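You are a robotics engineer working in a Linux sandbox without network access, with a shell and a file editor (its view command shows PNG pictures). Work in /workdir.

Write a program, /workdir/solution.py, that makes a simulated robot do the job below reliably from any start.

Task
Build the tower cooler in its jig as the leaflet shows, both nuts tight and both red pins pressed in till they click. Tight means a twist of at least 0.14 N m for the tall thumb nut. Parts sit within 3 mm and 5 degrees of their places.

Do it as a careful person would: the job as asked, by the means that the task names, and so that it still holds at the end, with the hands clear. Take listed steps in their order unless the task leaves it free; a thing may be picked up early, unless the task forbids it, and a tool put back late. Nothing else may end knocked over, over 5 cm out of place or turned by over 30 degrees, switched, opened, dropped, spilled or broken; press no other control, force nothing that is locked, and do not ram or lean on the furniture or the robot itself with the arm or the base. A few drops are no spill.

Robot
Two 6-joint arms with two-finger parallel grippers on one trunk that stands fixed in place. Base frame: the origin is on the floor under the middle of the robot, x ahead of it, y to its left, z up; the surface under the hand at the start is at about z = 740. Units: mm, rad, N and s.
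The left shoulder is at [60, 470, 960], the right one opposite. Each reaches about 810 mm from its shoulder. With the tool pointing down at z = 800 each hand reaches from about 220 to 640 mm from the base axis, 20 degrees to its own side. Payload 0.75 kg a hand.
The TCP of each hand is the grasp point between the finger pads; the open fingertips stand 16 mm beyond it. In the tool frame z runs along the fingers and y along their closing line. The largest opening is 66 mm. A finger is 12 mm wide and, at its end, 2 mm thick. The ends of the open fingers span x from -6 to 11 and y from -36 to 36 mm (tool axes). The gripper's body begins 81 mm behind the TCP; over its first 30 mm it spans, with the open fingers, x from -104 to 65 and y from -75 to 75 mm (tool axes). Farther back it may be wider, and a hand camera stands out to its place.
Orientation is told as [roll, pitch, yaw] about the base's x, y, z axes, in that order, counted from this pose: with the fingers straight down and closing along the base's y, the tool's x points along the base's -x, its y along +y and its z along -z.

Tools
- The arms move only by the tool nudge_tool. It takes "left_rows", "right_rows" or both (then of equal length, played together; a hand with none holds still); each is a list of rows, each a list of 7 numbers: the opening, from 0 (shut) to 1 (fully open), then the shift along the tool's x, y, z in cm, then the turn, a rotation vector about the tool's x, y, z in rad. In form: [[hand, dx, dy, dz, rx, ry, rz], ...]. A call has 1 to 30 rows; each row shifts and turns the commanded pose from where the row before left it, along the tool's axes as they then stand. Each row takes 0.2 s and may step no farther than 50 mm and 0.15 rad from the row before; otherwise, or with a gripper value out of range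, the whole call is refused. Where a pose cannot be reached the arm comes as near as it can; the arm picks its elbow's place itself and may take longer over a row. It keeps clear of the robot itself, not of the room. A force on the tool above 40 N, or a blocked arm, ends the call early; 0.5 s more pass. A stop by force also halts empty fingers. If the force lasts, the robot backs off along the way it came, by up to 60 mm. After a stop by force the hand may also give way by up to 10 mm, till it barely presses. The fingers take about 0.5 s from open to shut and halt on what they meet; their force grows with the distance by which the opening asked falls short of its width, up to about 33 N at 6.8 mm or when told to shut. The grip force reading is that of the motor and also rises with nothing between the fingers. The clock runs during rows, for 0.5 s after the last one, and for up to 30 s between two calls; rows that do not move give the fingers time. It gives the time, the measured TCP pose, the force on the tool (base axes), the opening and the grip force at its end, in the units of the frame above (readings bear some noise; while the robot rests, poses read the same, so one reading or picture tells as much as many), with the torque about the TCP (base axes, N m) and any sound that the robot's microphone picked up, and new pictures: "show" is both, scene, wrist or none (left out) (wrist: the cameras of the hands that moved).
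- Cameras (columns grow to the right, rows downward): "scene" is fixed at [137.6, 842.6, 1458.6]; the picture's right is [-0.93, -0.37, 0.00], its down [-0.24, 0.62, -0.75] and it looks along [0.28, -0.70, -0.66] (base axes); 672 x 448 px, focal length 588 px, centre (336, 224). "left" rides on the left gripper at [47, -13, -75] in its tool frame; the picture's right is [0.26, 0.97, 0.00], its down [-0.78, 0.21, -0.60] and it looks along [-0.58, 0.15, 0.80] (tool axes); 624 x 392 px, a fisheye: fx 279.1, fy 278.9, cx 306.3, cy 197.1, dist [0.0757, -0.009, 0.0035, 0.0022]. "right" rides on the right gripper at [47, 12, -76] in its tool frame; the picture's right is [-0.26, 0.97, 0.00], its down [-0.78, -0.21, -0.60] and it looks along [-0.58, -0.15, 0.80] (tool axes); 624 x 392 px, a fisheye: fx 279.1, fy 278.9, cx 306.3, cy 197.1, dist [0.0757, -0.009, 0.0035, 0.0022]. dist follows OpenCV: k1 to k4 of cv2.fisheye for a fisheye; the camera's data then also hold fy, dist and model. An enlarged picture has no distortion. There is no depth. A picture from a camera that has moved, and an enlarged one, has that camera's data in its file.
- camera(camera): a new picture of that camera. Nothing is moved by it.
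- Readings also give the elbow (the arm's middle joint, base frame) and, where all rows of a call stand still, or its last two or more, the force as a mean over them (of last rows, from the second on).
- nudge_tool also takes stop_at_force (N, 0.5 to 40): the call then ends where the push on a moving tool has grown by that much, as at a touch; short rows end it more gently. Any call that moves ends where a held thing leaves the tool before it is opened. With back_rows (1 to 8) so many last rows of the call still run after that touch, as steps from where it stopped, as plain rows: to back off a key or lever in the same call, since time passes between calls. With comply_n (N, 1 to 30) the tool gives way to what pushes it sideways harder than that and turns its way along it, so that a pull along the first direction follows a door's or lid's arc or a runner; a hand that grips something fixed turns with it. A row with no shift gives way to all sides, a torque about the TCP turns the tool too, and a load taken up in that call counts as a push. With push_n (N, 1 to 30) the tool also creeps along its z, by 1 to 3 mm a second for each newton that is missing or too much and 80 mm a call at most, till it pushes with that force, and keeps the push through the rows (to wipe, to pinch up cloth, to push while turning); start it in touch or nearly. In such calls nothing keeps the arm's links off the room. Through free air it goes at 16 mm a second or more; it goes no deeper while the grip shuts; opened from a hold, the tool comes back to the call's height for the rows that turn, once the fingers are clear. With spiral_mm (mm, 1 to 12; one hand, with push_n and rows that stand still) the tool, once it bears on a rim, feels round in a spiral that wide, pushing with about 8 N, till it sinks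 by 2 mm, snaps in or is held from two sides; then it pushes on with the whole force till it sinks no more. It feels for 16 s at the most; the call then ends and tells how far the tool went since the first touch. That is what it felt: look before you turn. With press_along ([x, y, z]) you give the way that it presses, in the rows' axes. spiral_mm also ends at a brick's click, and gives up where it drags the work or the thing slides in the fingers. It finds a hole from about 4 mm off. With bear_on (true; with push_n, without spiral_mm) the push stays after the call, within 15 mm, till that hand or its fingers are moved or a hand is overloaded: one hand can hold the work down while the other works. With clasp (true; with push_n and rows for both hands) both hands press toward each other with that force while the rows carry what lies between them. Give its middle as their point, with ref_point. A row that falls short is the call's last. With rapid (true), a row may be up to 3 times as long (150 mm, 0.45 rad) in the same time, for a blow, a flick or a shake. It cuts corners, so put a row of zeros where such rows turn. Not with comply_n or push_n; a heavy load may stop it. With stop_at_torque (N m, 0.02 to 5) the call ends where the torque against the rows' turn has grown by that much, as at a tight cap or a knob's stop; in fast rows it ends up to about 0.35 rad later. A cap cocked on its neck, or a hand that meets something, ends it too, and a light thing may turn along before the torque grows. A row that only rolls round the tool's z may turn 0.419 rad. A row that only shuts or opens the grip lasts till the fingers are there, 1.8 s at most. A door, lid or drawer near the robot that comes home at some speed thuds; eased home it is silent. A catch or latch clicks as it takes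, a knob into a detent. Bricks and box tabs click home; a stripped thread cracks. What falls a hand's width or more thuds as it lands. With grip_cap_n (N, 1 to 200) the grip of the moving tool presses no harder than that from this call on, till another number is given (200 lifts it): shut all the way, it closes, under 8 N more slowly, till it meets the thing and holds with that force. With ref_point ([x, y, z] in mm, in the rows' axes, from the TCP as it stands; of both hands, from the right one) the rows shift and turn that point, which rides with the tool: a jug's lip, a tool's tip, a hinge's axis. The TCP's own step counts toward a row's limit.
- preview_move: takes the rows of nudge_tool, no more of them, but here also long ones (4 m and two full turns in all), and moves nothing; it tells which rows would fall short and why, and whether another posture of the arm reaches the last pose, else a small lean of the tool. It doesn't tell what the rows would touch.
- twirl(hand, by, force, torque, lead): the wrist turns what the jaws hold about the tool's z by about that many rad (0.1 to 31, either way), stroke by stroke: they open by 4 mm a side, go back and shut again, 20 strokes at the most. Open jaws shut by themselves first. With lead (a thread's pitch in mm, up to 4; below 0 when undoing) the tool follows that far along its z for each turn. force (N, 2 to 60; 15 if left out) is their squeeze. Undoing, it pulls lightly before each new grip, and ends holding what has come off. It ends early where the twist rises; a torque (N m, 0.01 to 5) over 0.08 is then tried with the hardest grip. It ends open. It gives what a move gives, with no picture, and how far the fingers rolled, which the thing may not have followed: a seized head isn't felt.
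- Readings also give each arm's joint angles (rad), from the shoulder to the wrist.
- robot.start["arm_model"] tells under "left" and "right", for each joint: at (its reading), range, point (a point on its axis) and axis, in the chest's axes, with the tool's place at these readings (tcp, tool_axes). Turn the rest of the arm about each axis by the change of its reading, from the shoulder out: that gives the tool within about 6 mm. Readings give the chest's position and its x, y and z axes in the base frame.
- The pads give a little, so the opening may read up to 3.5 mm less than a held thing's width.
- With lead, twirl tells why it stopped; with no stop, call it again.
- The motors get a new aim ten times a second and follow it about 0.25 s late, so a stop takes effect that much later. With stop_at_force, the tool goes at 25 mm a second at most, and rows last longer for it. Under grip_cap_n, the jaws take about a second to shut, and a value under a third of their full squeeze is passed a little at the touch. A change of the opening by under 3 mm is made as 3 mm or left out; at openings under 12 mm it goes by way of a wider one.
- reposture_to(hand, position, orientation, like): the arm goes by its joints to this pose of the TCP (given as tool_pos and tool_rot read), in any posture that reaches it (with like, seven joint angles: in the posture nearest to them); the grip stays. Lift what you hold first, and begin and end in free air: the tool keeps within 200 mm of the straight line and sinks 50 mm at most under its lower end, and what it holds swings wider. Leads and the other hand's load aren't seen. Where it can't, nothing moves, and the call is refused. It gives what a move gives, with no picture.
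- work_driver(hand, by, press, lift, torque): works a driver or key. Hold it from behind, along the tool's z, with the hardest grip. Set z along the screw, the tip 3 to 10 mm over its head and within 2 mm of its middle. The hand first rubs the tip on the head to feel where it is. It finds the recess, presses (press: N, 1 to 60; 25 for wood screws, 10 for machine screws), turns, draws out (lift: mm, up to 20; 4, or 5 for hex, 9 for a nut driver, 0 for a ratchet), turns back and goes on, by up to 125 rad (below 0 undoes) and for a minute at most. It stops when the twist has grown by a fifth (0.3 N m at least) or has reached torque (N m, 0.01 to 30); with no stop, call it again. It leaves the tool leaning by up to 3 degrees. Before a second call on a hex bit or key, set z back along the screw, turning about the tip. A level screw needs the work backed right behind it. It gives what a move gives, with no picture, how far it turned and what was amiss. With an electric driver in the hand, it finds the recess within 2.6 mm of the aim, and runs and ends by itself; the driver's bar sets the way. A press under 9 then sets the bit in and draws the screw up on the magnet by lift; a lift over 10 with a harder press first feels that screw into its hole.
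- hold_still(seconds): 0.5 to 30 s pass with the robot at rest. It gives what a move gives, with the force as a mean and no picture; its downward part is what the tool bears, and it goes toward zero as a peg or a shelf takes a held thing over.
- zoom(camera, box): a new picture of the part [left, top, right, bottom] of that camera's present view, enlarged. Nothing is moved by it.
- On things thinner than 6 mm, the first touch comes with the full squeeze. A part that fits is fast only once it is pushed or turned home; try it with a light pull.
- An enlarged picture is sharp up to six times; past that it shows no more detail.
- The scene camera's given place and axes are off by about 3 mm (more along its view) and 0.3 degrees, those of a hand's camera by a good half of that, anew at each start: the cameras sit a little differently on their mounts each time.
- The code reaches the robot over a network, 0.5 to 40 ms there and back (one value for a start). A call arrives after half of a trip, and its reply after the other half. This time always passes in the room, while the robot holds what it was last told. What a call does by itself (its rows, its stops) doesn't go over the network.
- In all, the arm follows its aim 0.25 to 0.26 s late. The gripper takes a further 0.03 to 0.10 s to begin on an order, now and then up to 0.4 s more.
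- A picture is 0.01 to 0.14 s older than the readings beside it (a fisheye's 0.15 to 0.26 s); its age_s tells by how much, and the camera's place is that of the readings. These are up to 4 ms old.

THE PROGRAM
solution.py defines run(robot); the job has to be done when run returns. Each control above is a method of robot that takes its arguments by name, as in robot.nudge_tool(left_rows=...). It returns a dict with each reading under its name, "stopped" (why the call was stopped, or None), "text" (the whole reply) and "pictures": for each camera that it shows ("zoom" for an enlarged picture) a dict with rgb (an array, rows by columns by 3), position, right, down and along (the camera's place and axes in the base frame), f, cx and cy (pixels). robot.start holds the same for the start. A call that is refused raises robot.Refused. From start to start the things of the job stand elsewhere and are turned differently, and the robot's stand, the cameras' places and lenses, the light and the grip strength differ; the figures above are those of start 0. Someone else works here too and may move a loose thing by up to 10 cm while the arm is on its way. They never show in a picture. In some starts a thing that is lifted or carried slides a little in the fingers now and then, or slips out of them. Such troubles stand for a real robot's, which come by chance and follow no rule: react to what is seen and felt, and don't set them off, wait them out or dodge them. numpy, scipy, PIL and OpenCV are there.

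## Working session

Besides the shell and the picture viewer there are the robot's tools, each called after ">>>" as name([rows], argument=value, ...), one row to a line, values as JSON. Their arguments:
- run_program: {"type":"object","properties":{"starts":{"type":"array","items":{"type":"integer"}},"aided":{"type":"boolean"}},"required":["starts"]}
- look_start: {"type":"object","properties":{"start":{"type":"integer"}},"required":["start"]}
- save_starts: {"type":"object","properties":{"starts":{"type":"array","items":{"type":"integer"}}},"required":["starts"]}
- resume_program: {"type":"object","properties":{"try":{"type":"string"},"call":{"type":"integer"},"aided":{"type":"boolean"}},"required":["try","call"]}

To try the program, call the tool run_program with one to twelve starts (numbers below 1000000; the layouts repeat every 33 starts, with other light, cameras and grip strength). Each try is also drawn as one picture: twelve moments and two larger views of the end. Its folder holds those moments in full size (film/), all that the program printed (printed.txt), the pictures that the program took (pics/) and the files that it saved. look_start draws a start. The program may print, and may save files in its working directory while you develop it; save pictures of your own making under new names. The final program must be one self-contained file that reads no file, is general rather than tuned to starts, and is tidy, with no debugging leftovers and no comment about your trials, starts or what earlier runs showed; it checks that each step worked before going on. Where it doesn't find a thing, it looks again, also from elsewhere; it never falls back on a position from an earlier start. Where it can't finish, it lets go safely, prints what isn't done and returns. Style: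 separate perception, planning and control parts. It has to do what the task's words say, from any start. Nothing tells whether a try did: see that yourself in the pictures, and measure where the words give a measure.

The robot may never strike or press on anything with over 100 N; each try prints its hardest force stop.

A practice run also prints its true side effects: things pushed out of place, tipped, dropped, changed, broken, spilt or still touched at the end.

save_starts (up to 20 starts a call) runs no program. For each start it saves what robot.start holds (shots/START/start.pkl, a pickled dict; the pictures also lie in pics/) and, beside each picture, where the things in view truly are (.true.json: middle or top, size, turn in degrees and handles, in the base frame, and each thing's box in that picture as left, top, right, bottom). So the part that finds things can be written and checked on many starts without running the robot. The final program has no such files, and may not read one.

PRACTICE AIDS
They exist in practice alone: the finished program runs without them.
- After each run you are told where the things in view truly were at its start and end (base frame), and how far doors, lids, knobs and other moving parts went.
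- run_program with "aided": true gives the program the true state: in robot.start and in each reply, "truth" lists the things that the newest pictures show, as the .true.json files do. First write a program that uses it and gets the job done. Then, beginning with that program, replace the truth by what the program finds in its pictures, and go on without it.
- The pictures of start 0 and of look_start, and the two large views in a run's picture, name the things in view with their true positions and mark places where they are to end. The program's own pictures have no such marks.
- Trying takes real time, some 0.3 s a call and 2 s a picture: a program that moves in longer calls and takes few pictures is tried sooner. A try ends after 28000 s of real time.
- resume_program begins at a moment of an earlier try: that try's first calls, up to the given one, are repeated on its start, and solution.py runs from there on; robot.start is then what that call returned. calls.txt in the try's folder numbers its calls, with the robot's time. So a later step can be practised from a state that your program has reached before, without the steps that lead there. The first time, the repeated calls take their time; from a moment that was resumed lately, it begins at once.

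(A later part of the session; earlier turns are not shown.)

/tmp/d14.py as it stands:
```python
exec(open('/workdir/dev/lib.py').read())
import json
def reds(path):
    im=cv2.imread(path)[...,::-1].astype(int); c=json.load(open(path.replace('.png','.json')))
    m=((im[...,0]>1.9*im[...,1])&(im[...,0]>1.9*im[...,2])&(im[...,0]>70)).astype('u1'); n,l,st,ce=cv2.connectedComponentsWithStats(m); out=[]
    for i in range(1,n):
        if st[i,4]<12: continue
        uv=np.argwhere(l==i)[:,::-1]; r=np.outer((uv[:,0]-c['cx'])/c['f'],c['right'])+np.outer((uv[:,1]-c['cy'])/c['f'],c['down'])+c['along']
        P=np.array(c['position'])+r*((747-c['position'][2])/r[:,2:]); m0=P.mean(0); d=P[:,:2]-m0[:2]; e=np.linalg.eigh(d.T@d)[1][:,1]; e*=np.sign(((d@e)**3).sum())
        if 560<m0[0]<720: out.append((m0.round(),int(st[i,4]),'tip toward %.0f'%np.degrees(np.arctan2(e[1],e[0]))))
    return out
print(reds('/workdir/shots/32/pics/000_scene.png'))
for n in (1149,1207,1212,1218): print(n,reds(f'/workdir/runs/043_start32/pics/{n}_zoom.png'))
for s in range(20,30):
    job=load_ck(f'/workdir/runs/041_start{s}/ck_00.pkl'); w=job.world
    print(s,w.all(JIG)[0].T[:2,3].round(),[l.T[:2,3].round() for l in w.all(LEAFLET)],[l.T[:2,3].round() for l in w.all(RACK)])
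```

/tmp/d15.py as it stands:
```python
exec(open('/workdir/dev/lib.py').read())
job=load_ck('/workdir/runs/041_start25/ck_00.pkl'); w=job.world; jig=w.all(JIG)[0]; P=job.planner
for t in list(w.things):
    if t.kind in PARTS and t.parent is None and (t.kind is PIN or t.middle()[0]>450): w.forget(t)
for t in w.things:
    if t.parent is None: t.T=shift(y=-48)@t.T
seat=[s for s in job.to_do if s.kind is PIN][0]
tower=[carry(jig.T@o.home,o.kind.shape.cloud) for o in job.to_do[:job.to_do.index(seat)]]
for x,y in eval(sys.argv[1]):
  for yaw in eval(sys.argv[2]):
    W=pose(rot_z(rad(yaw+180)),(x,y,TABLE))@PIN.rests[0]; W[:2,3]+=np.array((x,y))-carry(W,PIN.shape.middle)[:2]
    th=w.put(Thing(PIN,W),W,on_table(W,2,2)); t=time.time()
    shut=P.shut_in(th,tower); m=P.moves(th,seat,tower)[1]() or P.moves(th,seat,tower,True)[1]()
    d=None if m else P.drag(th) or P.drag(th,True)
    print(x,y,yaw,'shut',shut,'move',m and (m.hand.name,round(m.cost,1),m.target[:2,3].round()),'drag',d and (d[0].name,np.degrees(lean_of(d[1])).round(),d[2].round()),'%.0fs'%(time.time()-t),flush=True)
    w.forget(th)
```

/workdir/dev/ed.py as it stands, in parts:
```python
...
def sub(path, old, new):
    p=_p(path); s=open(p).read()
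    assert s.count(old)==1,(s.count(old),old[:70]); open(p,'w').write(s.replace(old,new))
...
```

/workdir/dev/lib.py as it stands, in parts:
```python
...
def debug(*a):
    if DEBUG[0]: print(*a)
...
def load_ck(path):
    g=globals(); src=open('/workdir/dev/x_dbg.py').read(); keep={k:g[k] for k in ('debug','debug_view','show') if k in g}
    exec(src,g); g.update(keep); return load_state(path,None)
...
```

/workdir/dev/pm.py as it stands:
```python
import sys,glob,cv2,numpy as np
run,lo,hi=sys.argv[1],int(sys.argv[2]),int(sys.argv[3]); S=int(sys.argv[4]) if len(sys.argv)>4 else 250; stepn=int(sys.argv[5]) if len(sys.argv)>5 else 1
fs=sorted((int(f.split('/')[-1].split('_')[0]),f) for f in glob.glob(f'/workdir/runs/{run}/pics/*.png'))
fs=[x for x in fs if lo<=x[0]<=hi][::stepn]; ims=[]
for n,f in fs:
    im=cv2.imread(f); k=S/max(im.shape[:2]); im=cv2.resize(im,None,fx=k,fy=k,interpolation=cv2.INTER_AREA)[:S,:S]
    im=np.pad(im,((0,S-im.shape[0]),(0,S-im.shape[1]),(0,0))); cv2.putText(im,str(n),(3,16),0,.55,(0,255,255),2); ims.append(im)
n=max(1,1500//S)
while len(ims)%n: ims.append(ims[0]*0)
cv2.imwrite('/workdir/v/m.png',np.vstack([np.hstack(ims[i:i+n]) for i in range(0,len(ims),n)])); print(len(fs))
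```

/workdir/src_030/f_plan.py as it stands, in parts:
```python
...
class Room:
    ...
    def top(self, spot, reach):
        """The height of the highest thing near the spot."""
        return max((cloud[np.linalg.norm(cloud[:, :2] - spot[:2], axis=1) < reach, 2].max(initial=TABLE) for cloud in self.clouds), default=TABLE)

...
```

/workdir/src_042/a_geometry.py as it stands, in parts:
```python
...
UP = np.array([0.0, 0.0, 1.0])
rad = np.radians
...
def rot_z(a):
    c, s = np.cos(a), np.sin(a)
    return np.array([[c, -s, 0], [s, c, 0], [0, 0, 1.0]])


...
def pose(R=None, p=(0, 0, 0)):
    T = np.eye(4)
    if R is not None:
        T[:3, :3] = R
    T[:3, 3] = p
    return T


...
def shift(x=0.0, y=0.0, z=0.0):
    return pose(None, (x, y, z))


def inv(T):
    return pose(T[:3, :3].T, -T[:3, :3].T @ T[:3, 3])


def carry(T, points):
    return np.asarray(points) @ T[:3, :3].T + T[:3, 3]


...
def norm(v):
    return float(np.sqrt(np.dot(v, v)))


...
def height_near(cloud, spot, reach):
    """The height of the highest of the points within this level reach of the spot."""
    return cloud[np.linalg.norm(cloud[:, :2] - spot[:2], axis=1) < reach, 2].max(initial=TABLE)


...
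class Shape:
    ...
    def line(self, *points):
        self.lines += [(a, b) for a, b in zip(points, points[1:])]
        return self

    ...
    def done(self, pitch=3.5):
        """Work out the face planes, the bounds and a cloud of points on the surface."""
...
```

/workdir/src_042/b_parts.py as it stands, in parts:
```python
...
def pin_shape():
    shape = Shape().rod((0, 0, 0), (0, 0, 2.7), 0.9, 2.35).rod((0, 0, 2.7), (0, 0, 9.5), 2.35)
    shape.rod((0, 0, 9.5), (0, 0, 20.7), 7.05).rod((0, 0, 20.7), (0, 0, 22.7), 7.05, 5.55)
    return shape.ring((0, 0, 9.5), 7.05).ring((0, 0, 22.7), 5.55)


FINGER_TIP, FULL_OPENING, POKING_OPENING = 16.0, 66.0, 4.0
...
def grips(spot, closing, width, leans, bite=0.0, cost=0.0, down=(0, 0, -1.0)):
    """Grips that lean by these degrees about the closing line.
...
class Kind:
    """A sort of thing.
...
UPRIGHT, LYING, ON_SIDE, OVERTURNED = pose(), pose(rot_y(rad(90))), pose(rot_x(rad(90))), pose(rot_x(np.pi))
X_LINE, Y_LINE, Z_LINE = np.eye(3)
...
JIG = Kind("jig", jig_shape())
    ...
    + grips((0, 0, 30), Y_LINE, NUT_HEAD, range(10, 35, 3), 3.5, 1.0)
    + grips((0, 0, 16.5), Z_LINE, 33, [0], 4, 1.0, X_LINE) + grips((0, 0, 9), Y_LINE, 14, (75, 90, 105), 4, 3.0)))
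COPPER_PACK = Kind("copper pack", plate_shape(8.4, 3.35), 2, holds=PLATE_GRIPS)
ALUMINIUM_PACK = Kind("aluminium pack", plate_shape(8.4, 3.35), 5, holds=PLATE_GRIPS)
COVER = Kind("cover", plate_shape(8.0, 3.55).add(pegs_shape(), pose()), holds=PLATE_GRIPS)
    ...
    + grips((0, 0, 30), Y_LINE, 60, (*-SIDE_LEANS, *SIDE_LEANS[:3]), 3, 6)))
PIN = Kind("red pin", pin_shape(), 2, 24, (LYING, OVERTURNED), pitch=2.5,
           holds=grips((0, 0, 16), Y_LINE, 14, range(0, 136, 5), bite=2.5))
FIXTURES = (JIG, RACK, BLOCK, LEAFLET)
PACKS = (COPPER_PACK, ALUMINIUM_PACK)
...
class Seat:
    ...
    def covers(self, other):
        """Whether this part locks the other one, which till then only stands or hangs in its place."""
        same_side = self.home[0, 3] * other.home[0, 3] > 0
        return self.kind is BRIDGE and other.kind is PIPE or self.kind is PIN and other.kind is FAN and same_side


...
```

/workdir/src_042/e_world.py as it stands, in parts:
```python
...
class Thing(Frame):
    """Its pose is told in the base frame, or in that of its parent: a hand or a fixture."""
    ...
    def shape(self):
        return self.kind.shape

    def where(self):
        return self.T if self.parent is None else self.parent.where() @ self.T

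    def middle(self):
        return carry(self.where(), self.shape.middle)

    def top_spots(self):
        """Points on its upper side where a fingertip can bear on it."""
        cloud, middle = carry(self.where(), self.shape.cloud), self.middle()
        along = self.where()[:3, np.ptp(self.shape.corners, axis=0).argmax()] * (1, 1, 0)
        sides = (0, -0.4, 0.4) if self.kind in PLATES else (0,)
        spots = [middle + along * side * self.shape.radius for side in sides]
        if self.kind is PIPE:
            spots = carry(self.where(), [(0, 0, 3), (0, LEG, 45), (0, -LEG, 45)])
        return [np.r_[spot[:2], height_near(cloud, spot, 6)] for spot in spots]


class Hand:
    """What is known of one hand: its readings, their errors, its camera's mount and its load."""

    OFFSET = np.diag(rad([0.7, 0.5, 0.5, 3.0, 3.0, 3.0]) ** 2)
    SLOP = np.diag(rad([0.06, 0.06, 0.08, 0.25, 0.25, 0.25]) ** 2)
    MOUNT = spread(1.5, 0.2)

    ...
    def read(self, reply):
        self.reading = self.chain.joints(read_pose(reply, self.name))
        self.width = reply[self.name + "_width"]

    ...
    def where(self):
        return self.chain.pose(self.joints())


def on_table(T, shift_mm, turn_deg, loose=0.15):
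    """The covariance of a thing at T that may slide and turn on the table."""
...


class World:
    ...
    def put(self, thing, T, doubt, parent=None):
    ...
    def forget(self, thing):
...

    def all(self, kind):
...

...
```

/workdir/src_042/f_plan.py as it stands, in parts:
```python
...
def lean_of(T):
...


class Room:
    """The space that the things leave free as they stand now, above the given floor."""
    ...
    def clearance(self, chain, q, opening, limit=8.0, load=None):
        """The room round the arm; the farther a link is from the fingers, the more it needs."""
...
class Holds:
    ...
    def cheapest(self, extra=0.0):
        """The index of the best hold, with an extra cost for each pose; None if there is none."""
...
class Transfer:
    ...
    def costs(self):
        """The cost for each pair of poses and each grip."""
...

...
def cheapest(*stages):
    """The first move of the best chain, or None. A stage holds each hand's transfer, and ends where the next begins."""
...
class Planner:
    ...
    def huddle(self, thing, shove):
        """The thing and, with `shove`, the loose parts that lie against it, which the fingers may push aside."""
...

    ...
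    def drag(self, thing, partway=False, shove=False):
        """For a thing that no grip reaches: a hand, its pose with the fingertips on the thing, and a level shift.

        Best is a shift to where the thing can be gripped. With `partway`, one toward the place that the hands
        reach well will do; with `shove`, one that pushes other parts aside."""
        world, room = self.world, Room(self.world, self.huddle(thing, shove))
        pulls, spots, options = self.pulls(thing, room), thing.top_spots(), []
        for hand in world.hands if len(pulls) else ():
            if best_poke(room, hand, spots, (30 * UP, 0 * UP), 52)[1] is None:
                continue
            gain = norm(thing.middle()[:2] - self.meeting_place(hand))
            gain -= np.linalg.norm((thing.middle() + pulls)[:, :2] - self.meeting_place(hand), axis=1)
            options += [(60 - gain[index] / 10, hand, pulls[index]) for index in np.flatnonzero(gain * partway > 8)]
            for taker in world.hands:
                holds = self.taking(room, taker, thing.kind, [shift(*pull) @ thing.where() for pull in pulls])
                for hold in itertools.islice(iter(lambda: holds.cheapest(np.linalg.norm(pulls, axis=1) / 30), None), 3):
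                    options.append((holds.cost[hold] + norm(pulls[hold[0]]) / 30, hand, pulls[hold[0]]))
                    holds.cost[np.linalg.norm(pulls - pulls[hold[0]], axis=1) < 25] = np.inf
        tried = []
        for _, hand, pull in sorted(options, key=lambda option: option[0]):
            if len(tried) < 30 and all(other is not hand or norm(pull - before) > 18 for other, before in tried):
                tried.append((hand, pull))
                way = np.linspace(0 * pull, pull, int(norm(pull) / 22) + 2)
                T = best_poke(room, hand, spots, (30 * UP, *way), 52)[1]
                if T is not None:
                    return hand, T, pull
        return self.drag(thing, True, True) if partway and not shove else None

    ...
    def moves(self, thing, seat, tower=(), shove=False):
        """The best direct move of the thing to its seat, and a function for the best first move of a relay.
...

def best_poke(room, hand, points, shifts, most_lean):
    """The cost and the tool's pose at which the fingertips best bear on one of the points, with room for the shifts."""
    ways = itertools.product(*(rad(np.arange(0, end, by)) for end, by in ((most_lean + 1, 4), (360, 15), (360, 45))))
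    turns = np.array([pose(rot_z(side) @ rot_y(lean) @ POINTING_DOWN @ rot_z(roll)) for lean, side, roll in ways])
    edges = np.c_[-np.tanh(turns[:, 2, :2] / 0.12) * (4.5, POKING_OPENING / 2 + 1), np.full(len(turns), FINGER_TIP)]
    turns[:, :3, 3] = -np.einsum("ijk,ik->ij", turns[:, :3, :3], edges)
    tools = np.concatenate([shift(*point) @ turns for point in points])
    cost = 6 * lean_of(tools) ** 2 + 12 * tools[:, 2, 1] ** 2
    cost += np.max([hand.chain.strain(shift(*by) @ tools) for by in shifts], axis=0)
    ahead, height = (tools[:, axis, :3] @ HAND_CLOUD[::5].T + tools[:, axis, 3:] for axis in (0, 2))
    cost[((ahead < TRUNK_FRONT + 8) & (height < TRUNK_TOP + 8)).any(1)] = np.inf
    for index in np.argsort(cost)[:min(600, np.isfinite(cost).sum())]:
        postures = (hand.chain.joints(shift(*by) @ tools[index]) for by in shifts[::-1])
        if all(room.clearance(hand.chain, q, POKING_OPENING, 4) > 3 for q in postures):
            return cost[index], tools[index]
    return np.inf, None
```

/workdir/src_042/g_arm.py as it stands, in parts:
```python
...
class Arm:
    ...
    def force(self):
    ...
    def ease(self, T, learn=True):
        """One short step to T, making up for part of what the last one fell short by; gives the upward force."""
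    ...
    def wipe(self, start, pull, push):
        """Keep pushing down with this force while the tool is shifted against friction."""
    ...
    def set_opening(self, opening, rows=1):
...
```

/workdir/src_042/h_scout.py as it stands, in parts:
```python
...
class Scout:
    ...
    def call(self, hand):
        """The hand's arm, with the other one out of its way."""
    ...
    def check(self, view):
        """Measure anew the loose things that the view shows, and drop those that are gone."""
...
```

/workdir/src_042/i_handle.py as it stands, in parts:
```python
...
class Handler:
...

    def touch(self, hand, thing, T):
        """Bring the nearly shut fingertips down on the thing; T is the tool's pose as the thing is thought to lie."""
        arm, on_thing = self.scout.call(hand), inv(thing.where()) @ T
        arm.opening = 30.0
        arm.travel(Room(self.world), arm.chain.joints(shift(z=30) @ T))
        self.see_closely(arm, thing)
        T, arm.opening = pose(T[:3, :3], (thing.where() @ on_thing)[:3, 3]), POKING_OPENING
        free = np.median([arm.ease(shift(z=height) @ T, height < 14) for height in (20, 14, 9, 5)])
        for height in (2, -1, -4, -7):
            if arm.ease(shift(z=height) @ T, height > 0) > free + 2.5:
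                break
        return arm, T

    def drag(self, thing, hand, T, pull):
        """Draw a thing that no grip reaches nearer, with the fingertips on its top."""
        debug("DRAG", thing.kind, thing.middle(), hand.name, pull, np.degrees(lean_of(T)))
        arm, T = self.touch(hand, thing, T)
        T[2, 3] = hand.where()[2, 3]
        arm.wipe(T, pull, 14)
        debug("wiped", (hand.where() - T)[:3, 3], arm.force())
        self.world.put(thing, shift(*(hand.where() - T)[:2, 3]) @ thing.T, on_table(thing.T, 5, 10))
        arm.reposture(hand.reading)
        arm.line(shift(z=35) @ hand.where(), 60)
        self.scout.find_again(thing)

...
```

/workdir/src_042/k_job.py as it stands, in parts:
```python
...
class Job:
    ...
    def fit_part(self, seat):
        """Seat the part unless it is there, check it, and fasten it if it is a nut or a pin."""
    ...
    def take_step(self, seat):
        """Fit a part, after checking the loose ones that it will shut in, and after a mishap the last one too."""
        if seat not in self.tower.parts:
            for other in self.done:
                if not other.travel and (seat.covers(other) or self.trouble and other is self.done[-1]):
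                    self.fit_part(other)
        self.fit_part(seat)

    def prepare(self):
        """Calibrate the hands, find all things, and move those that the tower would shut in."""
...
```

View /workdir/v/m.png

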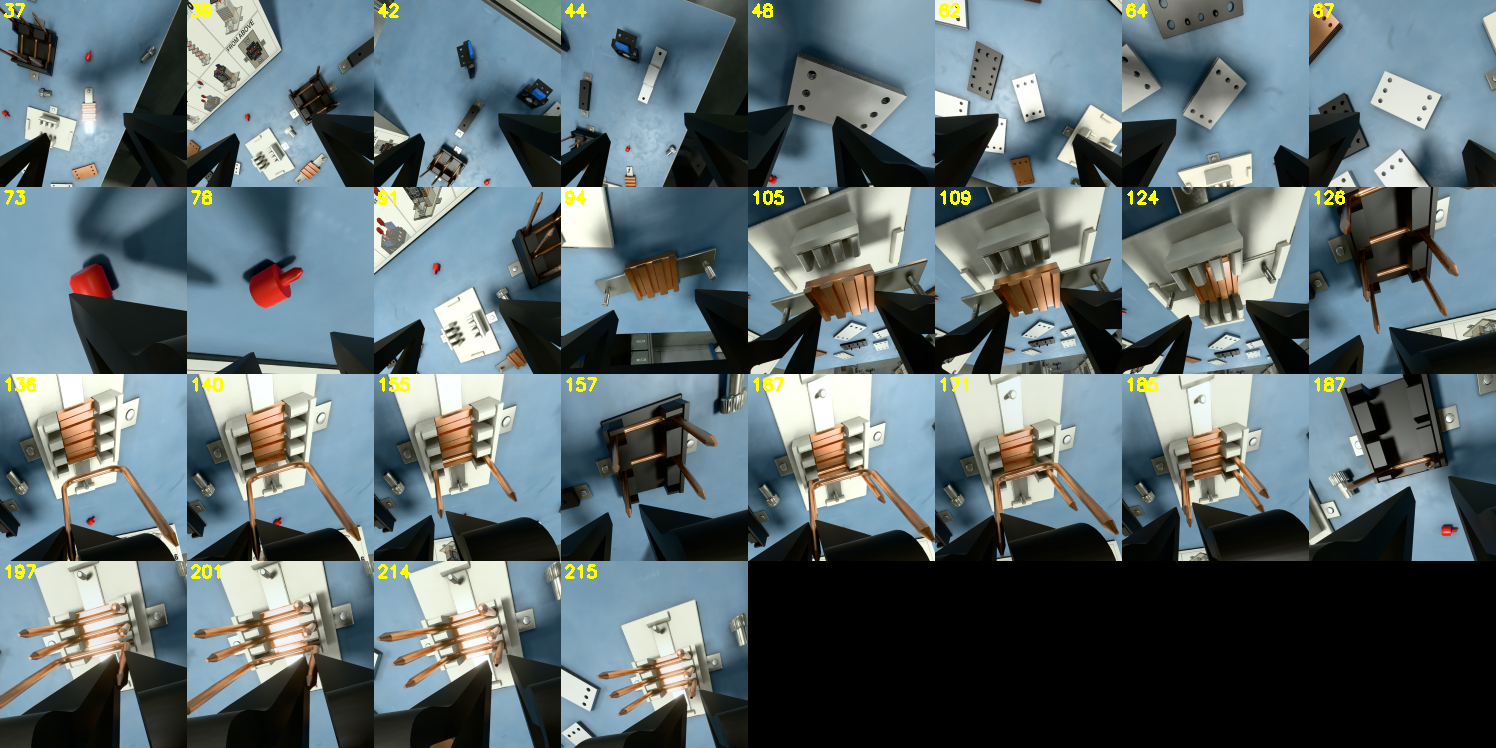

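```bash
cd /workdir; cat > /tmp/e.py <<'E'
from ed import *
sub('b_parts.py','''PIN = Kind("red pin", pin_shape(), 2, 24, (LYING, OVERTURNED), pitch=2.5,
           holds=grips((0, 0, 16), Y_LINE, 14, range(0, 136, 5), bite=2.5))
''','''PIN = Kind("red pin", pin_shape(), 2, 24, (LYING, OVERTURNED), pitch=2.5, holds=(
    grips((0, 0, 16), Y_LINE, 14, range(0, 136, 5), bite=2.5)
    + grips((0, 0, 11.7), Z_LINE, 22, (0, 4, 7, 11), 3.3, 6.0, X_LINE)))
''')
sub('b_parts.py','''    + grips((0, 0, 16.5), Z_LINE, 33, [0], 4, 1.0, X_LINE) + grips((0, 0, 9), Y_LINE, 14, (75, 90, 105), 4, 3.0)))
''','''    + grips((0, 0, 16.5), Z_LINE, 33, [0], 4, 1.0, X_LINE) + grips((0, 0, 9), Y_LINE, 14, (75, 90, 105), 4, 3.0)
    + grips((0, 0, 16.5), Z_LINE, 33, (4, 7, 11), 4, 4.0, X_LINE)))
''')
sub('k_job.py','''        """Fit a part, after checking the loose ones that it will shut in, and after a mishap the last one too."""
        if seat not in self.tower.parts:
            for other in self.done:
                if not other.travel and (seat.covers(other) or self.trouble and other is self.done[-1]):
                    self.fit_part(other)
''','''        """Fit a part, after checking the loose ones that it will shut in, and after a mishap the last one too.

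        What is fastened or threaded on the pipes needs no second check."""
        if seat not in self.tower.parts:
            for other in (other for other in self.done if not other.travel and other.kind not in PACKS):
                if seat.covers(other) or self.trouble and other is self.done[-1]:
                    self.fit_part(other)
''')
sub('f_plan.py','''        Best is a shift to where the thing can be gripped. With `partway`, one toward the place that the hands
        reach well will do; with `shove`, one that pushes other parts aside."""
        world, room = self.world, Room(self.world, self.huddle(thing, shove))
        pulls, spots, options = self.pulls(thing, room), thing.top_spots(), []
''','''        Best is a short shift, in which the thing cannot roll, to where it can be gripped. With `partway`, one toward
        the place that the hands reach well will do; with `shove`, one that pushes other parts aside."""
        world, room, axis = self.world, Room(self.world, self.huddle(thing, shove)), thing.where()[:3, 2]
        pulls, spots, options = self.pulls(thing, room), thing.top_spots(), []
        lengths = np.linalg.norm(pulls, axis=1)
        rolling = 12 * thing.kind.round * (np.cross(axis, pulls)[:, 2] / lengths) ** 2
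''')
sub('f_plan.py','''            options += [(60 - gain[index] / 10, hand, pulls[index]) for index in np.flatnonzero(gain * partway > 8)]
''','''            costs = 60 - gain / 10 + rolling
            options += [(costs[index], hand, pulls[index]) for index in np.flatnonzero(gain * partway > 8)]
''')
sub('f_plan.py','''                for hold in itertools.islice(iter(lambda: holds.cheapest(np.linalg.norm(pulls, axis=1) / 30), None), 3):
                    options.append((holds.cost[hold] + norm(pulls[hold[0]]) / 30, hand, pulls[hold[0]]))
''','''                costs = lengths / 30 + rolling
                for hold in itertools.islice(iter(lambda: holds.cheapest(costs), None), 3):
                    options.append((holds.cost[hold] + costs[hold[0]], hand, pulls[hold[0]]))
''')
E
cd dev; PYTHONPATH=. python3 /tmp/e.py; cd ..; sed -i "s/round(m.cost,1),/round(m.cost,1),m.grip.width,np.degrees(lean_of(W@m.grip.T)).round(),/" /tmp/d15.py
(timeout 250 python3 /tmp/d15.py "[(671,-65),(675,-52)]" "[124,140,160,185]" > /tmp/o1 &  timeout 250 python3 /tmp/d15.py "[(660,-55),(668,-58)]" "[124,140,160,185]" > /tmp/o2; wait); cat /tmp/o1 /tmp/o2; python3 - <<'E'
exec(open('/tmp/d14.py').read().split("print(reds(")[0])
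for n in ('037','039','078','091'): print(n,reds(f'/workdir/runs/043_start32/pics/{n}_zoom.png'))
E
```

```text
671 -65 124 shut True move None drag ('right', np.float64(48.0), array([-14.,  14.,   0.])) 5s
671 -65 140 shut True move None drag ('right', np.float64(48.0), array([-35.,  20.,   0.])) 9s
671 -65 160 shut True move None drag ('right', np.float64(48.0), array([-39.,  10.,   0.])) 9s
671 -65 185 shut True move None drag ('right', np.float64(48.0), array([-26., -15.,   0.])) 4s
675 -52 124 shut True move None drag None 26s
675 -52 140 shut True move None drag None 15s
675 -52 160 shut True move None drag None 17s
675 -52 185 shut True move None drag None 13s
660 -55 124 shut True move ('right', 15.9, 22, np.float64(45.0), array([ 380., -111.])) drag None 2s
660 -55 140 shut True move None drag ('right', np.float64(48.0), array([-17.,  10.,   0.])) 5s
660 -55 160 shut True move None drag ('right', np.float64(44.0), array([-48., -13.,   0.])) 5s
660 -55 185 shut True move None drag ('right', np.float64(44.0), array([-48., -13.,   0.])) 4s
668 -58 124 shut True move None drag ('right', np.float64(48.0), array([  5., -19.,   0.])) 6s
668 -58 140 shut True move None drag ('right', np.float64(48.0), array([-26.,  15.,   0.])) 3s
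668 -58 160 shut True move None drag ('right', np.float64(48.0), array([-39.,  10.,   0.])) 10s
668 -58 185 shut True move None drag ('right', np.float64(48.0), array([-40.,   0.,   0.])) 6s
037 [(array([686., -61., 747.]), 284, 'tip toward 171')]
039 [(array([670., -70., 747.]), 224, 'tip toward 165')]
078 [(array([651., -58., 747.]), 16081, 'tip toward 12')]
091 [(array([ 675., -260.,  747.]), 14, 'tip toward 134'), (array([ 671., -256.,  747.]), 17, 'tip toward -31'), (array([679., -43., 747.]), 513, 'tip toward 147')]
```

```bash
cd /workdir; grep -H "DRAG red pin\|DRAG thumb nut" runs/0[34]*/log.txt | cut -c1-130 | head -20; cat dev/x_run3.py; sed -n 30,44p src/e_world.py; grep -n "def height_near" -A5 src/*.py | cut -c1-170; sed -n 1,60p dev/x_dbg.py | cut -c1-200
```

```text
runs/030_start12/log.txt:[346 462] DRAG thumb nut [ 540.25 -222.22  756.3 ] right [19.32 -5.18  0.  ] 0.0
runs/036_start115/log.txt:[596 836] DRAG thumb nut [691.65 -96.74 751.01] right [-67.61 -18.12   0.  ] 44.0
runs/036_start115/log.txt:[611 867] DRAG thumb nut [688.34 -94.53 750.99] right [-90.   0.   0.] 48.0
runs/036_start115/log.txt:[625 895] DRAG thumb nut [ 687.6  -100.95  749.99] right [-100.    0.    0.] 44.0
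runs/036_start115/log.txt:[640 933] DRAG thumb nut [682.69 -92.45 750.  ] right [-67.61  18.12   0.  ] 44.0
runs/038_start214/log.txt:[611 969] DRAG thumb nut [593.05 -21.36 751.  ] right [-15.53 -57.96   0.  ] 44.0
runs/038_start214/log.txt:[625 996] DRAG thumb nut [592.31 -25.91 750.99] right [-15.53 -57.96   0.  ] 44.0
runs/038_start214/log.txt:[640 1022] DRAG thumb nut [593.14 -30.02 750.99] right [-15.53 -57.96   0.  ] 44.0
runs/038_start214/log.txt:[654 1046] DRAG thumb nut [595.72 -32.3  750.99] right [-15.53 -57.96   0.  ] 44.0
runs/038_start214/log.txt:[668 1071] DRAG thumb nut [596.12 -32.92 750.99] right [-15.53 -57.96   0.  ] 32.0
runs/038_start214/log.txt:[682 1096] DRAG thumb nut [594.86 -32.79 750.99] right [-18.12 -67.61   0.  ] 44.0
runs/038_start214/log.txt:[695 1122] DRAG thumb nut [593.89 -32.83 750.99] right [-15.53 -57.96   0.  ] 44.0
runs/038_start214/log.txt:[708 1147] DRAG thumb nut [595.47 -28.98 750.99] right [-18.12 -67.61   0.  ] 44.0
runs/038_start214/log.txt:[721 1172] DRAG thumb nut [596.4  -30.38 750.99] right [-15.53 -57.96   0.  ] 32.0
runs/038_start214/log.txt:[735 1196] DRAG thumb nut [593.87 -32.3  750.99] right [-20.   -34.64   0.  ] 44.0
runs/038_start214/log.txt:[749 1220] DRAG thumb nut [612.21 -11.52 751.01] right [ -0. -60.   0.] 44.0
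runs/038_start214/log.txt:[766 1253] DRAG thumb nut [614.55  -6.75 750.99] right [ -0. -70.   0.] 44.0
runs/038_start214/log.txt:[791 1296] DRAG thumb nut [628.49  -9.5  750.97] right [-25.98 -15.     0.  ] 52.0
runs/041_start23/log.txt:[881 1198] DRAG red pin [ 488.39 -145.93  747.04] right [-28.98   7.76   0.  ] 4.000000000000042
runs/041_start23/log.txt:[895 1223] DRAG red pin [ 488.42 -145.61  747.05] right [-30.   0.   0.] 0.0
def run(robot):
    robot=Spy(robot); job,fresh=begin(robot)
    try:
        job.prepare()
        checkpoint(job)
        for t in job.world.things: debug('THING',t.kind,t.middle())
    except Exception as e:
        debug(traceback.format_exc()); print(repr(e))
    try: job.withdraw()
    except Exception as e: debug(traceback.format_exc()); print(repr(e))
    finish()
    def __init__(self, kind, T):
        super().__init__(T)
        self.kind, self.parent, self.home, self.thread = kind, None, None, None
        self.tints, self.pegs = [], []

    @property
    def shape(self):
        return self.kind.shape

    def where(self):
        return self.T if self.parent is None else self.parent.where() @ self.T

    def middle(self):
        return carry(self.where(), self.shape.middle)

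src/a_geometry.py:119:def height_near(cloud, spot, reach):
src/a_geometry.py-120-    """The height of the highest of the points within this level reach of the spot."""
src/a_geometry.py-121-    return cloud[np.linalg.norm(cloud[:, :2] - spot[:2], axis=1) < reach, 2].max(initial=TABLE)
src/a_geometry.py-122-
src/a_geometry.py-123-
src/a_geometry.py-124-def patch(a, b, c, pitch):
import pickle, time, os, sys, traceback
np.set_printoptions(precision=2,suppress=True,linewidth=200)
_LOG=[None]; _ST=dict(calls=0,t=0.0,views=0,job=None,t0=time.time())
def debug(*a):
    if _LOG[0] is None: _LOG[0]=open('log.txt','w',buffering=1)
    print('[%d %.0f]'%(_ST['calls'],_ST['t']),*a,file=_LOG[0])
def show(d): return np.r_[d[:3],np.degrees(d[3:])].round(1)
def debug_view(world,v,tag):
    im=(255*(v.rgb/255.)**.7).astype('u1'); shown=[]
    for t in world.things:
        if t.kind is LEAFLET or (isinstance(t.parent,Hand) and t.parent is not v.hand): continue
        T=world.expect(v,t)[0]
        m=carry(T,t.shape.middle)
        if m[2]<0 or np.abs(v.pixels(m)-312).max()>312+t.shape.radius*v.f/max(m[2],20): continue
        shown.append((t.kind.name,T,'held' if t.parent is v.hand else t.parent and t.parent.kind.name))
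        P,uv,n=edge_samples(v,t.shape,T,world.in_front(v,t.shape,T,(t,)),count=500,pitch=5)
        for x,y in uv.round().astype(int): im[y:y+2,x:x+1]=(0,255,0) if t.parent is v.hand else (255,0,255)
    cv2.putText(im,'%d %s'%(_ST['calls'],tag),(4,16),0,.6,(255,255,0),2)
    os.makedirs('ov',exist_ok=True); _ST['views']+=1
    cv2.imwrite('ov/%04d_%s%d.jpg'%(_ST['calls'],tag,_ST['views']%10),im[...,::-1],[1,92])
    os.makedirs('raw',exist_ok=True)
    pickle.dump(dict(jpg=cv2.imencode('.jpg',v.rgb[...,::-1],[1,95])[1],f=v.f,centre=v.centre,at=v.at,things=shown,screens=[T for _,T,_ in v.screens],hand=v.hand.name,mount=v.hand.mount.T),open('raw/%
class Spy:
    def __init__(self,robot): self.r=robot; self.start=robot.start; self.Refused=robot.Refused
    def __getattr__(self,name):
        def call(**k):
            out=getattr(self.r,name)(**k); _ST['calls']+=1; _ST['t']=out.get('t',_ST['t']); _ST['last']=out
            extra={a:b for a,b in out.items() if not a.startswith(('left_','right_','chest')) and a not in('t','text','pictures','truth','stopped') and 'joints allow' not in a and 'times; it' not in a
            if extra: debug('EXTRA',name,extra)
            if out.get('stopped'): debug('STOPPED',name,out['stopped'])
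            return out
        return call
_KINDS={k.name:k for k in FIXTURES+PARTS}
class _P(pickle.Pickler):
    def persistent_id(self,o):
        if isinstance(o,Spy): return ('robot',)
        if isinstance(o,Kind): return ('kind',o.name)
        if isinstance(o,type) and o.__name__ in globals() and globals()[o.__name__] is o and o.__module__==Kind.__module__: return ('class',o.__name__)
        for k in _KINDS.values():
            if o is k.shape: return ('shape',k.name)
    def reducer_override(self,o):
        c=type(o)
        if not isinstance(o,type) and c.__module__==Kind.__module__ and c is not Kind and hasattr(o,'__dict__') and not callable(o):
            return object.__new__,(c,),o.__dict__
        return NotImplemented
def save_state(job,name):
    for a in job.arms: a.reply={k:v for k,v in a.reply.items() if k not in('pictures','truth','arm_model')}
    job.trouble=None
    with open(name,'wb') as f: _P(f).dump((job,_ST['calls']))
def load_state(name,robot):
    class U(pickle.Unpickler):
        def persistent_load(self,p): return robot if p[0]=='robot' else _KINDS[p[1]] if p[0]=='kind' else _KINDS[p[1]].shape if p[0]=='shape' else globals()[p[1]]
    job,_ST['calls']=U(open(name,'rb')).load()
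    for h in job.world.hands: h.chain.offset=h.offset
    return job
def checkpoint(job):
    n=19-len(job.to_do); save_state(job,'ck_%02d.pkl'%n); debug('CHECKPOINT',n,'call',_ST['calls'],'cpu %.0f'%time.process_time(),'wall %.0f'%(time.time()-_ST['t0']))

_ARM=[]
def debug_arm(a):
```

```bash
cd /workdir; python3 dev/pm.py 043_start32 73 91 500
```

```text
3
```

View /workdir/v/m.png

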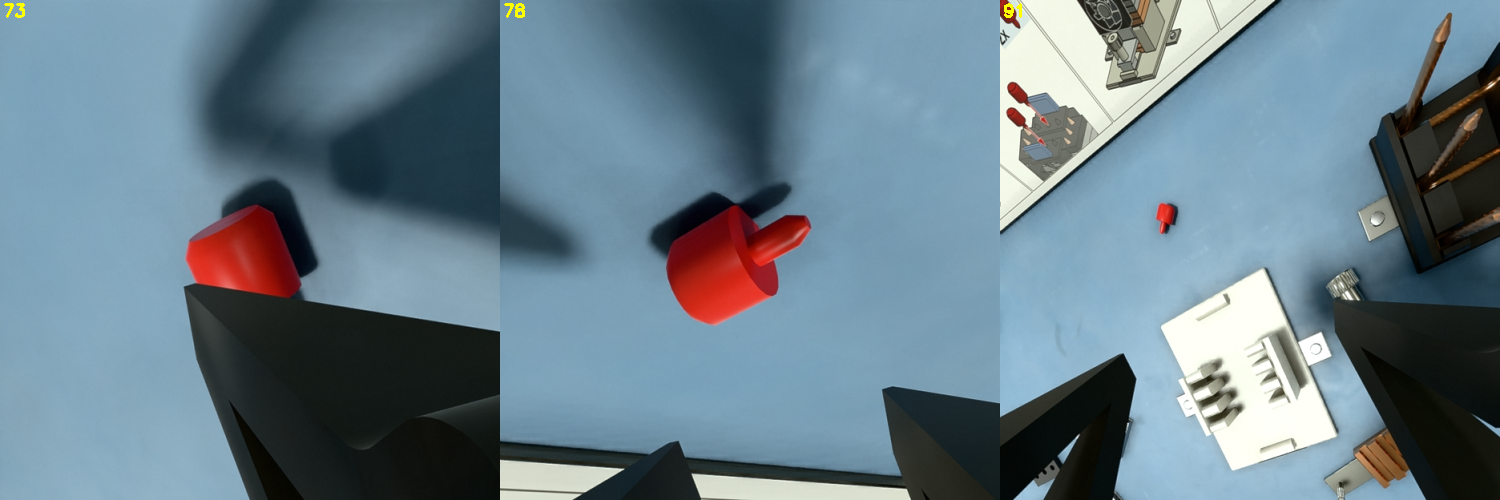

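```bash
cd /workdir; cp src_042/b_parts.py src_042/f_plan.py src/; cat > /tmp/e.py <<'E'
from ed import *
sub('e_world.py','''        return [np.r_[spot[:2], height_near(cloud, spot, 6)] for spot in spots]
''','''        return [np.r_[spot[:2], height_near(cloud, spot, 6)] for spot in spots]

    def purchase(self):
        """The spots and the opening for dragging it: fingertips on its top, or on both sides of a thing that rolls."""
        if not self.kind.round:
            return self.top_spots(), POKING_OPENING
        lowest = carry(self.where(), self.shape.corners)[:, 2].min()
        return [np.r_[self.middle()[:2], lowest + 3]], 2 * self.shape.radius + 5
''')
sub('f_plan.py','''        pulls, spots, options = self.pulls(thing, room), thing.top_spots(), []
''','''        pulls, (spots, opening), options = self.pulls(thing, room), thing.purchase(), []
''')
sub('f_plan.py','''(30 * UP, 0 * UP), 52)[1] is None''','''(30 * UP, 0 * UP), 54, opening)[1] is None''')
sub('f_plan.py','''(30 * UP, *way), 52)[1]''','''(30 * UP, *way), 54, opening)[1]''')
sub('f_plan.py','''a hand, its pose with the fingertips on the thing, and a level shift.''','''a hand, its pose with the fingertips at the thing, and a level shift.''')
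sub('f_plan.py','''def best_poke(room, hand, points, shifts, most_lean):
    """The cost and the tool's pose at which the fingertips best bear on one of the points, with room for the shifts."""
    ways = itertools.product(*(rad(np.arange(0, end, by)) for end, by in ((most_lean + 1, 4), (360, 15), (360, 45))))
''','''def best_poke(room, hand, points, shifts, most_lean, opening=POKING_OPENING):
    """The cost and the tool's pose at which the fingertips best bear on one of the points, with room for the shifts.

    Fingers that are opened wider stand level on both sides of the point."""
    leans, astride = np.r_[0:44:4, 44:60:2], opening > POKING_OPENING
    ways = itertools.product(rad(leans[leans <= most_lean]), rad(np.r_[0:360:15]), rad(np.r_[0:360:45]))
''')
sub('f_plan.py','''    cost = 6 * lean_of(tools) ** 2 + 12 * tools[:, 2, 1] ** 2
''','''    cost = 6 * lean_of(tools) ** 2 + 12 * tools[:, 2, 1] ** 2
    cost[astride & (np.abs(tools[:, 2, 1]) > 0.06)] = np.inf
''')
sub('f_plan.py','''        if all(room.clearance(hand.chain, q, POKING_OPENING, 4) > 3 for q in postures):''',
'''        if all(room.clearance(hand.chain, q, opening, 4) > (1.5 if astride else 3) for q in postures):''')
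sub('i_handle.py','''    def touch(self, hand, thing, T):
        """Bring the nearly shut fingertips down on the thing; T is the tool's pose as the thing is thought to lie."""
        arm, on_thing = self.scout.call(hand), inv(thing.where()) @ T
        arm.opening = 30.0
''','''    def touch(self, hand, thing, T, opening=POKING_OPENING):
        """Bring the fingertips down till they touch; T is the tool's pose as the thing is thought to lie."""
        arm, on_thing = self.scout.call(hand), inv(thing.where()) @ T
        arm.opening = max(opening, 30.0)
''')
sub('i_handle.py','''(thing.where() @ on_thing)[:3, 3]), POKING_OPENING''','''(thing.where() @ on_thing)[:3, 3]), opening''')
sub('i_handle.py','''        """Draw a thing that no grip reaches nearer, with the fingertips on its top."""
''','''        """Draw a thing that no grip reaches nearer: by its top or, if it would roll, pinched however it lies."""
''')
sub('i_handle.py','''        arm, T = self.touch(hand, thing, T)
        T[2, 3] = hand.where()[2, 3]
        arm.wipe(T, pull, 14)
''','''        opening = thing.purchase()[1]
        arm, T = self.touch(hand, thing, T, opening)
        T[2, 3] = hand.where()[2, 3]
        if thing.kind.round:
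            arm.ease(shift(z=1.5) @ T, False)
            arm.set_opening(0)
            debug("pinched", hand.width, hand.where()[:3, 3] - T[:3, 3])
            arm.line(shift(*(pull + 3 * UP)) @ T, 40, rest=1)
            debug("pulled", hand.width, arm.force())
            arm.set_opening(opening)
        else:
            arm.wipe(T, pull, 14)
''')
E
cd dev; PYTHONPATH=. python3 /tmp/e.py; cd ..
cat > /tmp/d16.py <<'E'
exec(open('/workdir/dev/lib.py').read())
job=load_ck('/workdir/runs/041_start20/ck_00.pkl'); w=job.world; jig=w.all(JIG)[0]; P=job.planner
seat=[s for s in job.to_do if s.kind is PIN][0]
tower=[carry(jig.T@o.home,o.kind.shape.cloud) for o in job.to_do[:job.to_do.index(seat)]]
for x,y,yaw in ((-34,-7,28),(-15,8,30),(-15,-6,-20),(0,0,90),(10,5,0)):
    W=jig.T@pose(rot_z(rad(yaw+180)),(x,y,6.3))@PIN.rests[0]; W[:2,3]+=carry(jig.T,(x,y,0))[:2]-carry(W,PIN.shape.middle)[:2]
    th=w.put(Thing(PIN,W),W,on_table(W,2,2)); t=time.time()
    m=P.moves(th,seat,tower)[1]() or P.moves(th,seat,tower,True)[1]()
    d=None if m else P.drag(th) or P.drag(th,True)
    print(x,y,yaw,'move',m and (m.hand.name,round(m.cost,1)),'drag',d and (d[0].name,np.degrees(lean_of(d[1])).round(),d[1][:3,1],d[2].round()),len(P.pulls(th,Room(w,[th]))),'%.0fs'%(time.time()-t),flush=True)
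    w.forget(th)
E
(timeout 200 python3 /tmp/d15.py "[(671,-65),(675,-52),(668,-58)]" "[124,168]" > /tmp/o1 &  timeout 200 python3 /tmp/d16.py > /tmp/o2; wait); cat /tmp/o1 /tmp/o2
```

```text
671 -65 124 shut True move None drag None 26s
671 -65 168 shut True move None drag None 20s
675 -52 124 shut True move None drag None 1s
675 -52 168 shut True move None drag None 1s
668 -58 124 shut True move None drag None 18s
668 -58 168 shut True move None drag None 15s
-34 -7 28 move ('right', 11.2) drag None 120 4s
-15 8 30 move None drag None 70 35s
-15 -6 -20 move None drag None 77 59s
0 0 90 move ('right', 6.1) drag None 39 4s
10 5 0 move None drag ('right', np.float64(8.0), array([ 1., -0.,  0.]), array([-50.,   0.,   0.])) 73 9s
```

```bash
cd /workdir; ls; diff -r src src_042 | head -200; cat /tmp/d15.py
```

```text
dev
pics
runs
shots
solution.py
src
src_030
src_031
src_034
src_035
src_036
src_038
src_041
src_042
start0
v
diff -r src/e_world.py src_042/e_world.py
55,61d54
<     def purchase(self):
<         """The spots and the opening for dragging it: fingertips on its top, or on both sides of a thing that rolls."""
<         if not self.kind.round:
<             return self.top_spots(), POKING_OPENING
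<         lowest = carry(self.where(), self.shape.corners)[:, 2].min()
<         return [np.r_[self.middle()[:2], lowest + 3]], 2 * self.shape.radius + 5
< 
diff -r src/f_plan.py src_042/f_plan.py
357c357
<         """For a thing that no grip reaches: a hand, its pose with the fingertips at the thing, and a level shift.
---
>         """For a thing that no grip reaches: a hand, its pose with the fingertips on the thing, and a level shift.
362c362
<         pulls, (spots, opening), options = self.pulls(thing, room), thing.purchase(), []
---
>         pulls, spots, options = self.pulls(thing, room), thing.top_spots(), []
364c364
<             if best_poke(room, hand, spots, (30 * UP, 0 * UP), 54, opening)[1] is None:
---
>             if best_poke(room, hand, spots, (30 * UP, 0 * UP), 52)[1] is None:
379c379
<                 T = best_poke(room, hand, spots, (30 * UP, *way), 54, opening)[1]
---
>                 T = best_poke(room, hand, spots, (30 * UP, *way), 52)[1]
465,470c465,467
< def best_poke(room, hand, points, shifts, most_lean, opening=POKING_OPENING):
<     """The cost and the tool's pose at which the fingertips best bear on one of the points, with room for the shifts.
< 
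<     Fingers that are opened wider stand level on both sides of the point."""
<     leans, astride = np.r_[0:44:4, 44:60:2], opening > POKING_OPENING
<     ways = itertools.product(rad(leans[leans <= most_lean]), rad(np.r_[0:360:15]), rad(np.r_[0:360:45]))
---
> def best_poke(room, hand, points, shifts, most_lean):
>     """The cost and the tool's pose at which the fingertips best bear on one of the points, with room for the shifts."""
>     ways = itertools.product(*(rad(np.arange(0, end, by)) for end, by in ((most_lean + 1, 4), (360, 15), (360, 45))))
476d472
<     cost[astride & (np.abs(tools[:, 2, 1]) > 0.06)] = np.inf
482c478
<         if all(room.clearance(hand.chain, q, opening, 4) > (1.5 if astride else 3) for q in postures):
---
>         if all(room.clearance(hand.chain, q, POKING_OPENING, 4) > 3 for q in postures):
diff -r src/i_handle.py src_042/i_handle.py
131,132c131,132
<     def touch(self, hand, thing, T, opening=POKING_OPENING):
<         """Bring the fingertips down till they touch; T is the tool's pose as the thing is thought to lie."""
---
>     def touch(self, hand, thing, T):
>         """Bring the nearly shut fingertips down on the thing; T is the tool's pose as the thing is thought to lie."""
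134c134
<         arm.opening = max(opening, 30.0)
---
>         arm.opening = 30.0
137c137
<         T, arm.opening = pose(T[:3, :3], (thing.where() @ on_thing)[:3, 3]), opening
---
>         T, arm.opening = pose(T[:3, :3], (thing.where() @ on_thing)[:3, 3]), POKING_OPENING
145c145
<         """Draw a thing that no grip reaches nearer: by its top or, if it would roll, pinched however it lies."""
---
>         """Draw a thing that no grip reaches nearer, with the fingertips on its top."""
147,148c147
<         opening = thing.purchase()[1]
<         arm, T = self.touch(hand, thing, T, opening)
---
>         arm, T = self.touch(hand, thing, T)
150,158c149
<         if thing.kind.round:
<             arm.ease(shift(z=1.5) @ T, False)
<             arm.set_opening(0)
<             debug("pinched", hand.width, hand.where()[:3, 3] - T[:3, 3])
<             arm.line(shift(*(pull + 3 * UP)) @ T, 40, rest=1)
<             debug("pulled", hand.width, arm.force())
<             arm.set_opening(opening)
<         else:
<             arm.wipe(T, pull, 14)
---
>         arm.wipe(T, pull, 14)
diff -r src/k_job.py src_042/k_job.py
147,149c147
<         """Fit a part, after checking the loose ones that it will shut in, and after a mishap the last one too.
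< 
<         What is fastened or threaded on the pipes needs no second check."""
---
>         """Fit a part, after checking the loose ones that it will shut in, and after a mishap the last one too."""
151,152c149,150
<             for other in (other for other in self.done if not other.travel and other.kind not in PACKS):
<                 if seat.covers(other) or self.trouble and other is self.done[-1]:
---
>             for other in self.done:
>                 if not other.travel and (seat.covers(other) or self.trouble and other is self.done[-1]):
exec(open('/workdir/dev/lib.py').read())
job=load_ck('/workdir/runs/041_start25/ck_00.pkl'); w=job.world; jig=w.all(JIG)[0]; P=job.planner
for t in list(w.things):
    if t.kind in PARTS and t.parent is None and (t.kind is PIN or t.middle()[0]>450): w.forget(t)
for t in w.things:
    if t.parent is None: t.T=shift(y=-48)@t.T
seat=[s for s in job.to_do if s.kind is PIN][0]
tower=[carry(jig.T@o.home,o.kind.shape.cloud) for o in job.to_do[:job.to_do.index(seat)]]
for x,y in eval(sys.argv[1]):
  for yaw in eval(sys.argv[2]):
    W=pose(rot_z(rad(yaw+180)),(x,y,TABLE))@PIN.rests[0]; W[:2,3]+=np.array((x,y))-carry(W,PIN.shape.middle)[:2]
    th=w.put(Thing(PIN,W),W,on_table(W,2,2)); t=time.time()
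    shut=P.shut_in(th,tower); m=P.moves(th,seat,tower)[1]() or P.moves(th,seat,tower,True)[1]()
    d=None if m else P.drag(th) or P.drag(th,True)
    print(x,y,yaw,'shut',shut,'move',m and (m.hand.name,round(m.cost,1),m.grip.width,np.degrees(lean_of(W@m.grip.T)).round(),m.target[:2,3].round()),'drag',d and (d[0].name,np.degrees(lean_of(d[1])).round(),d[2].round()),'%.0fs'%(time.time()-t),flush=True)
    w.forget(th)
```

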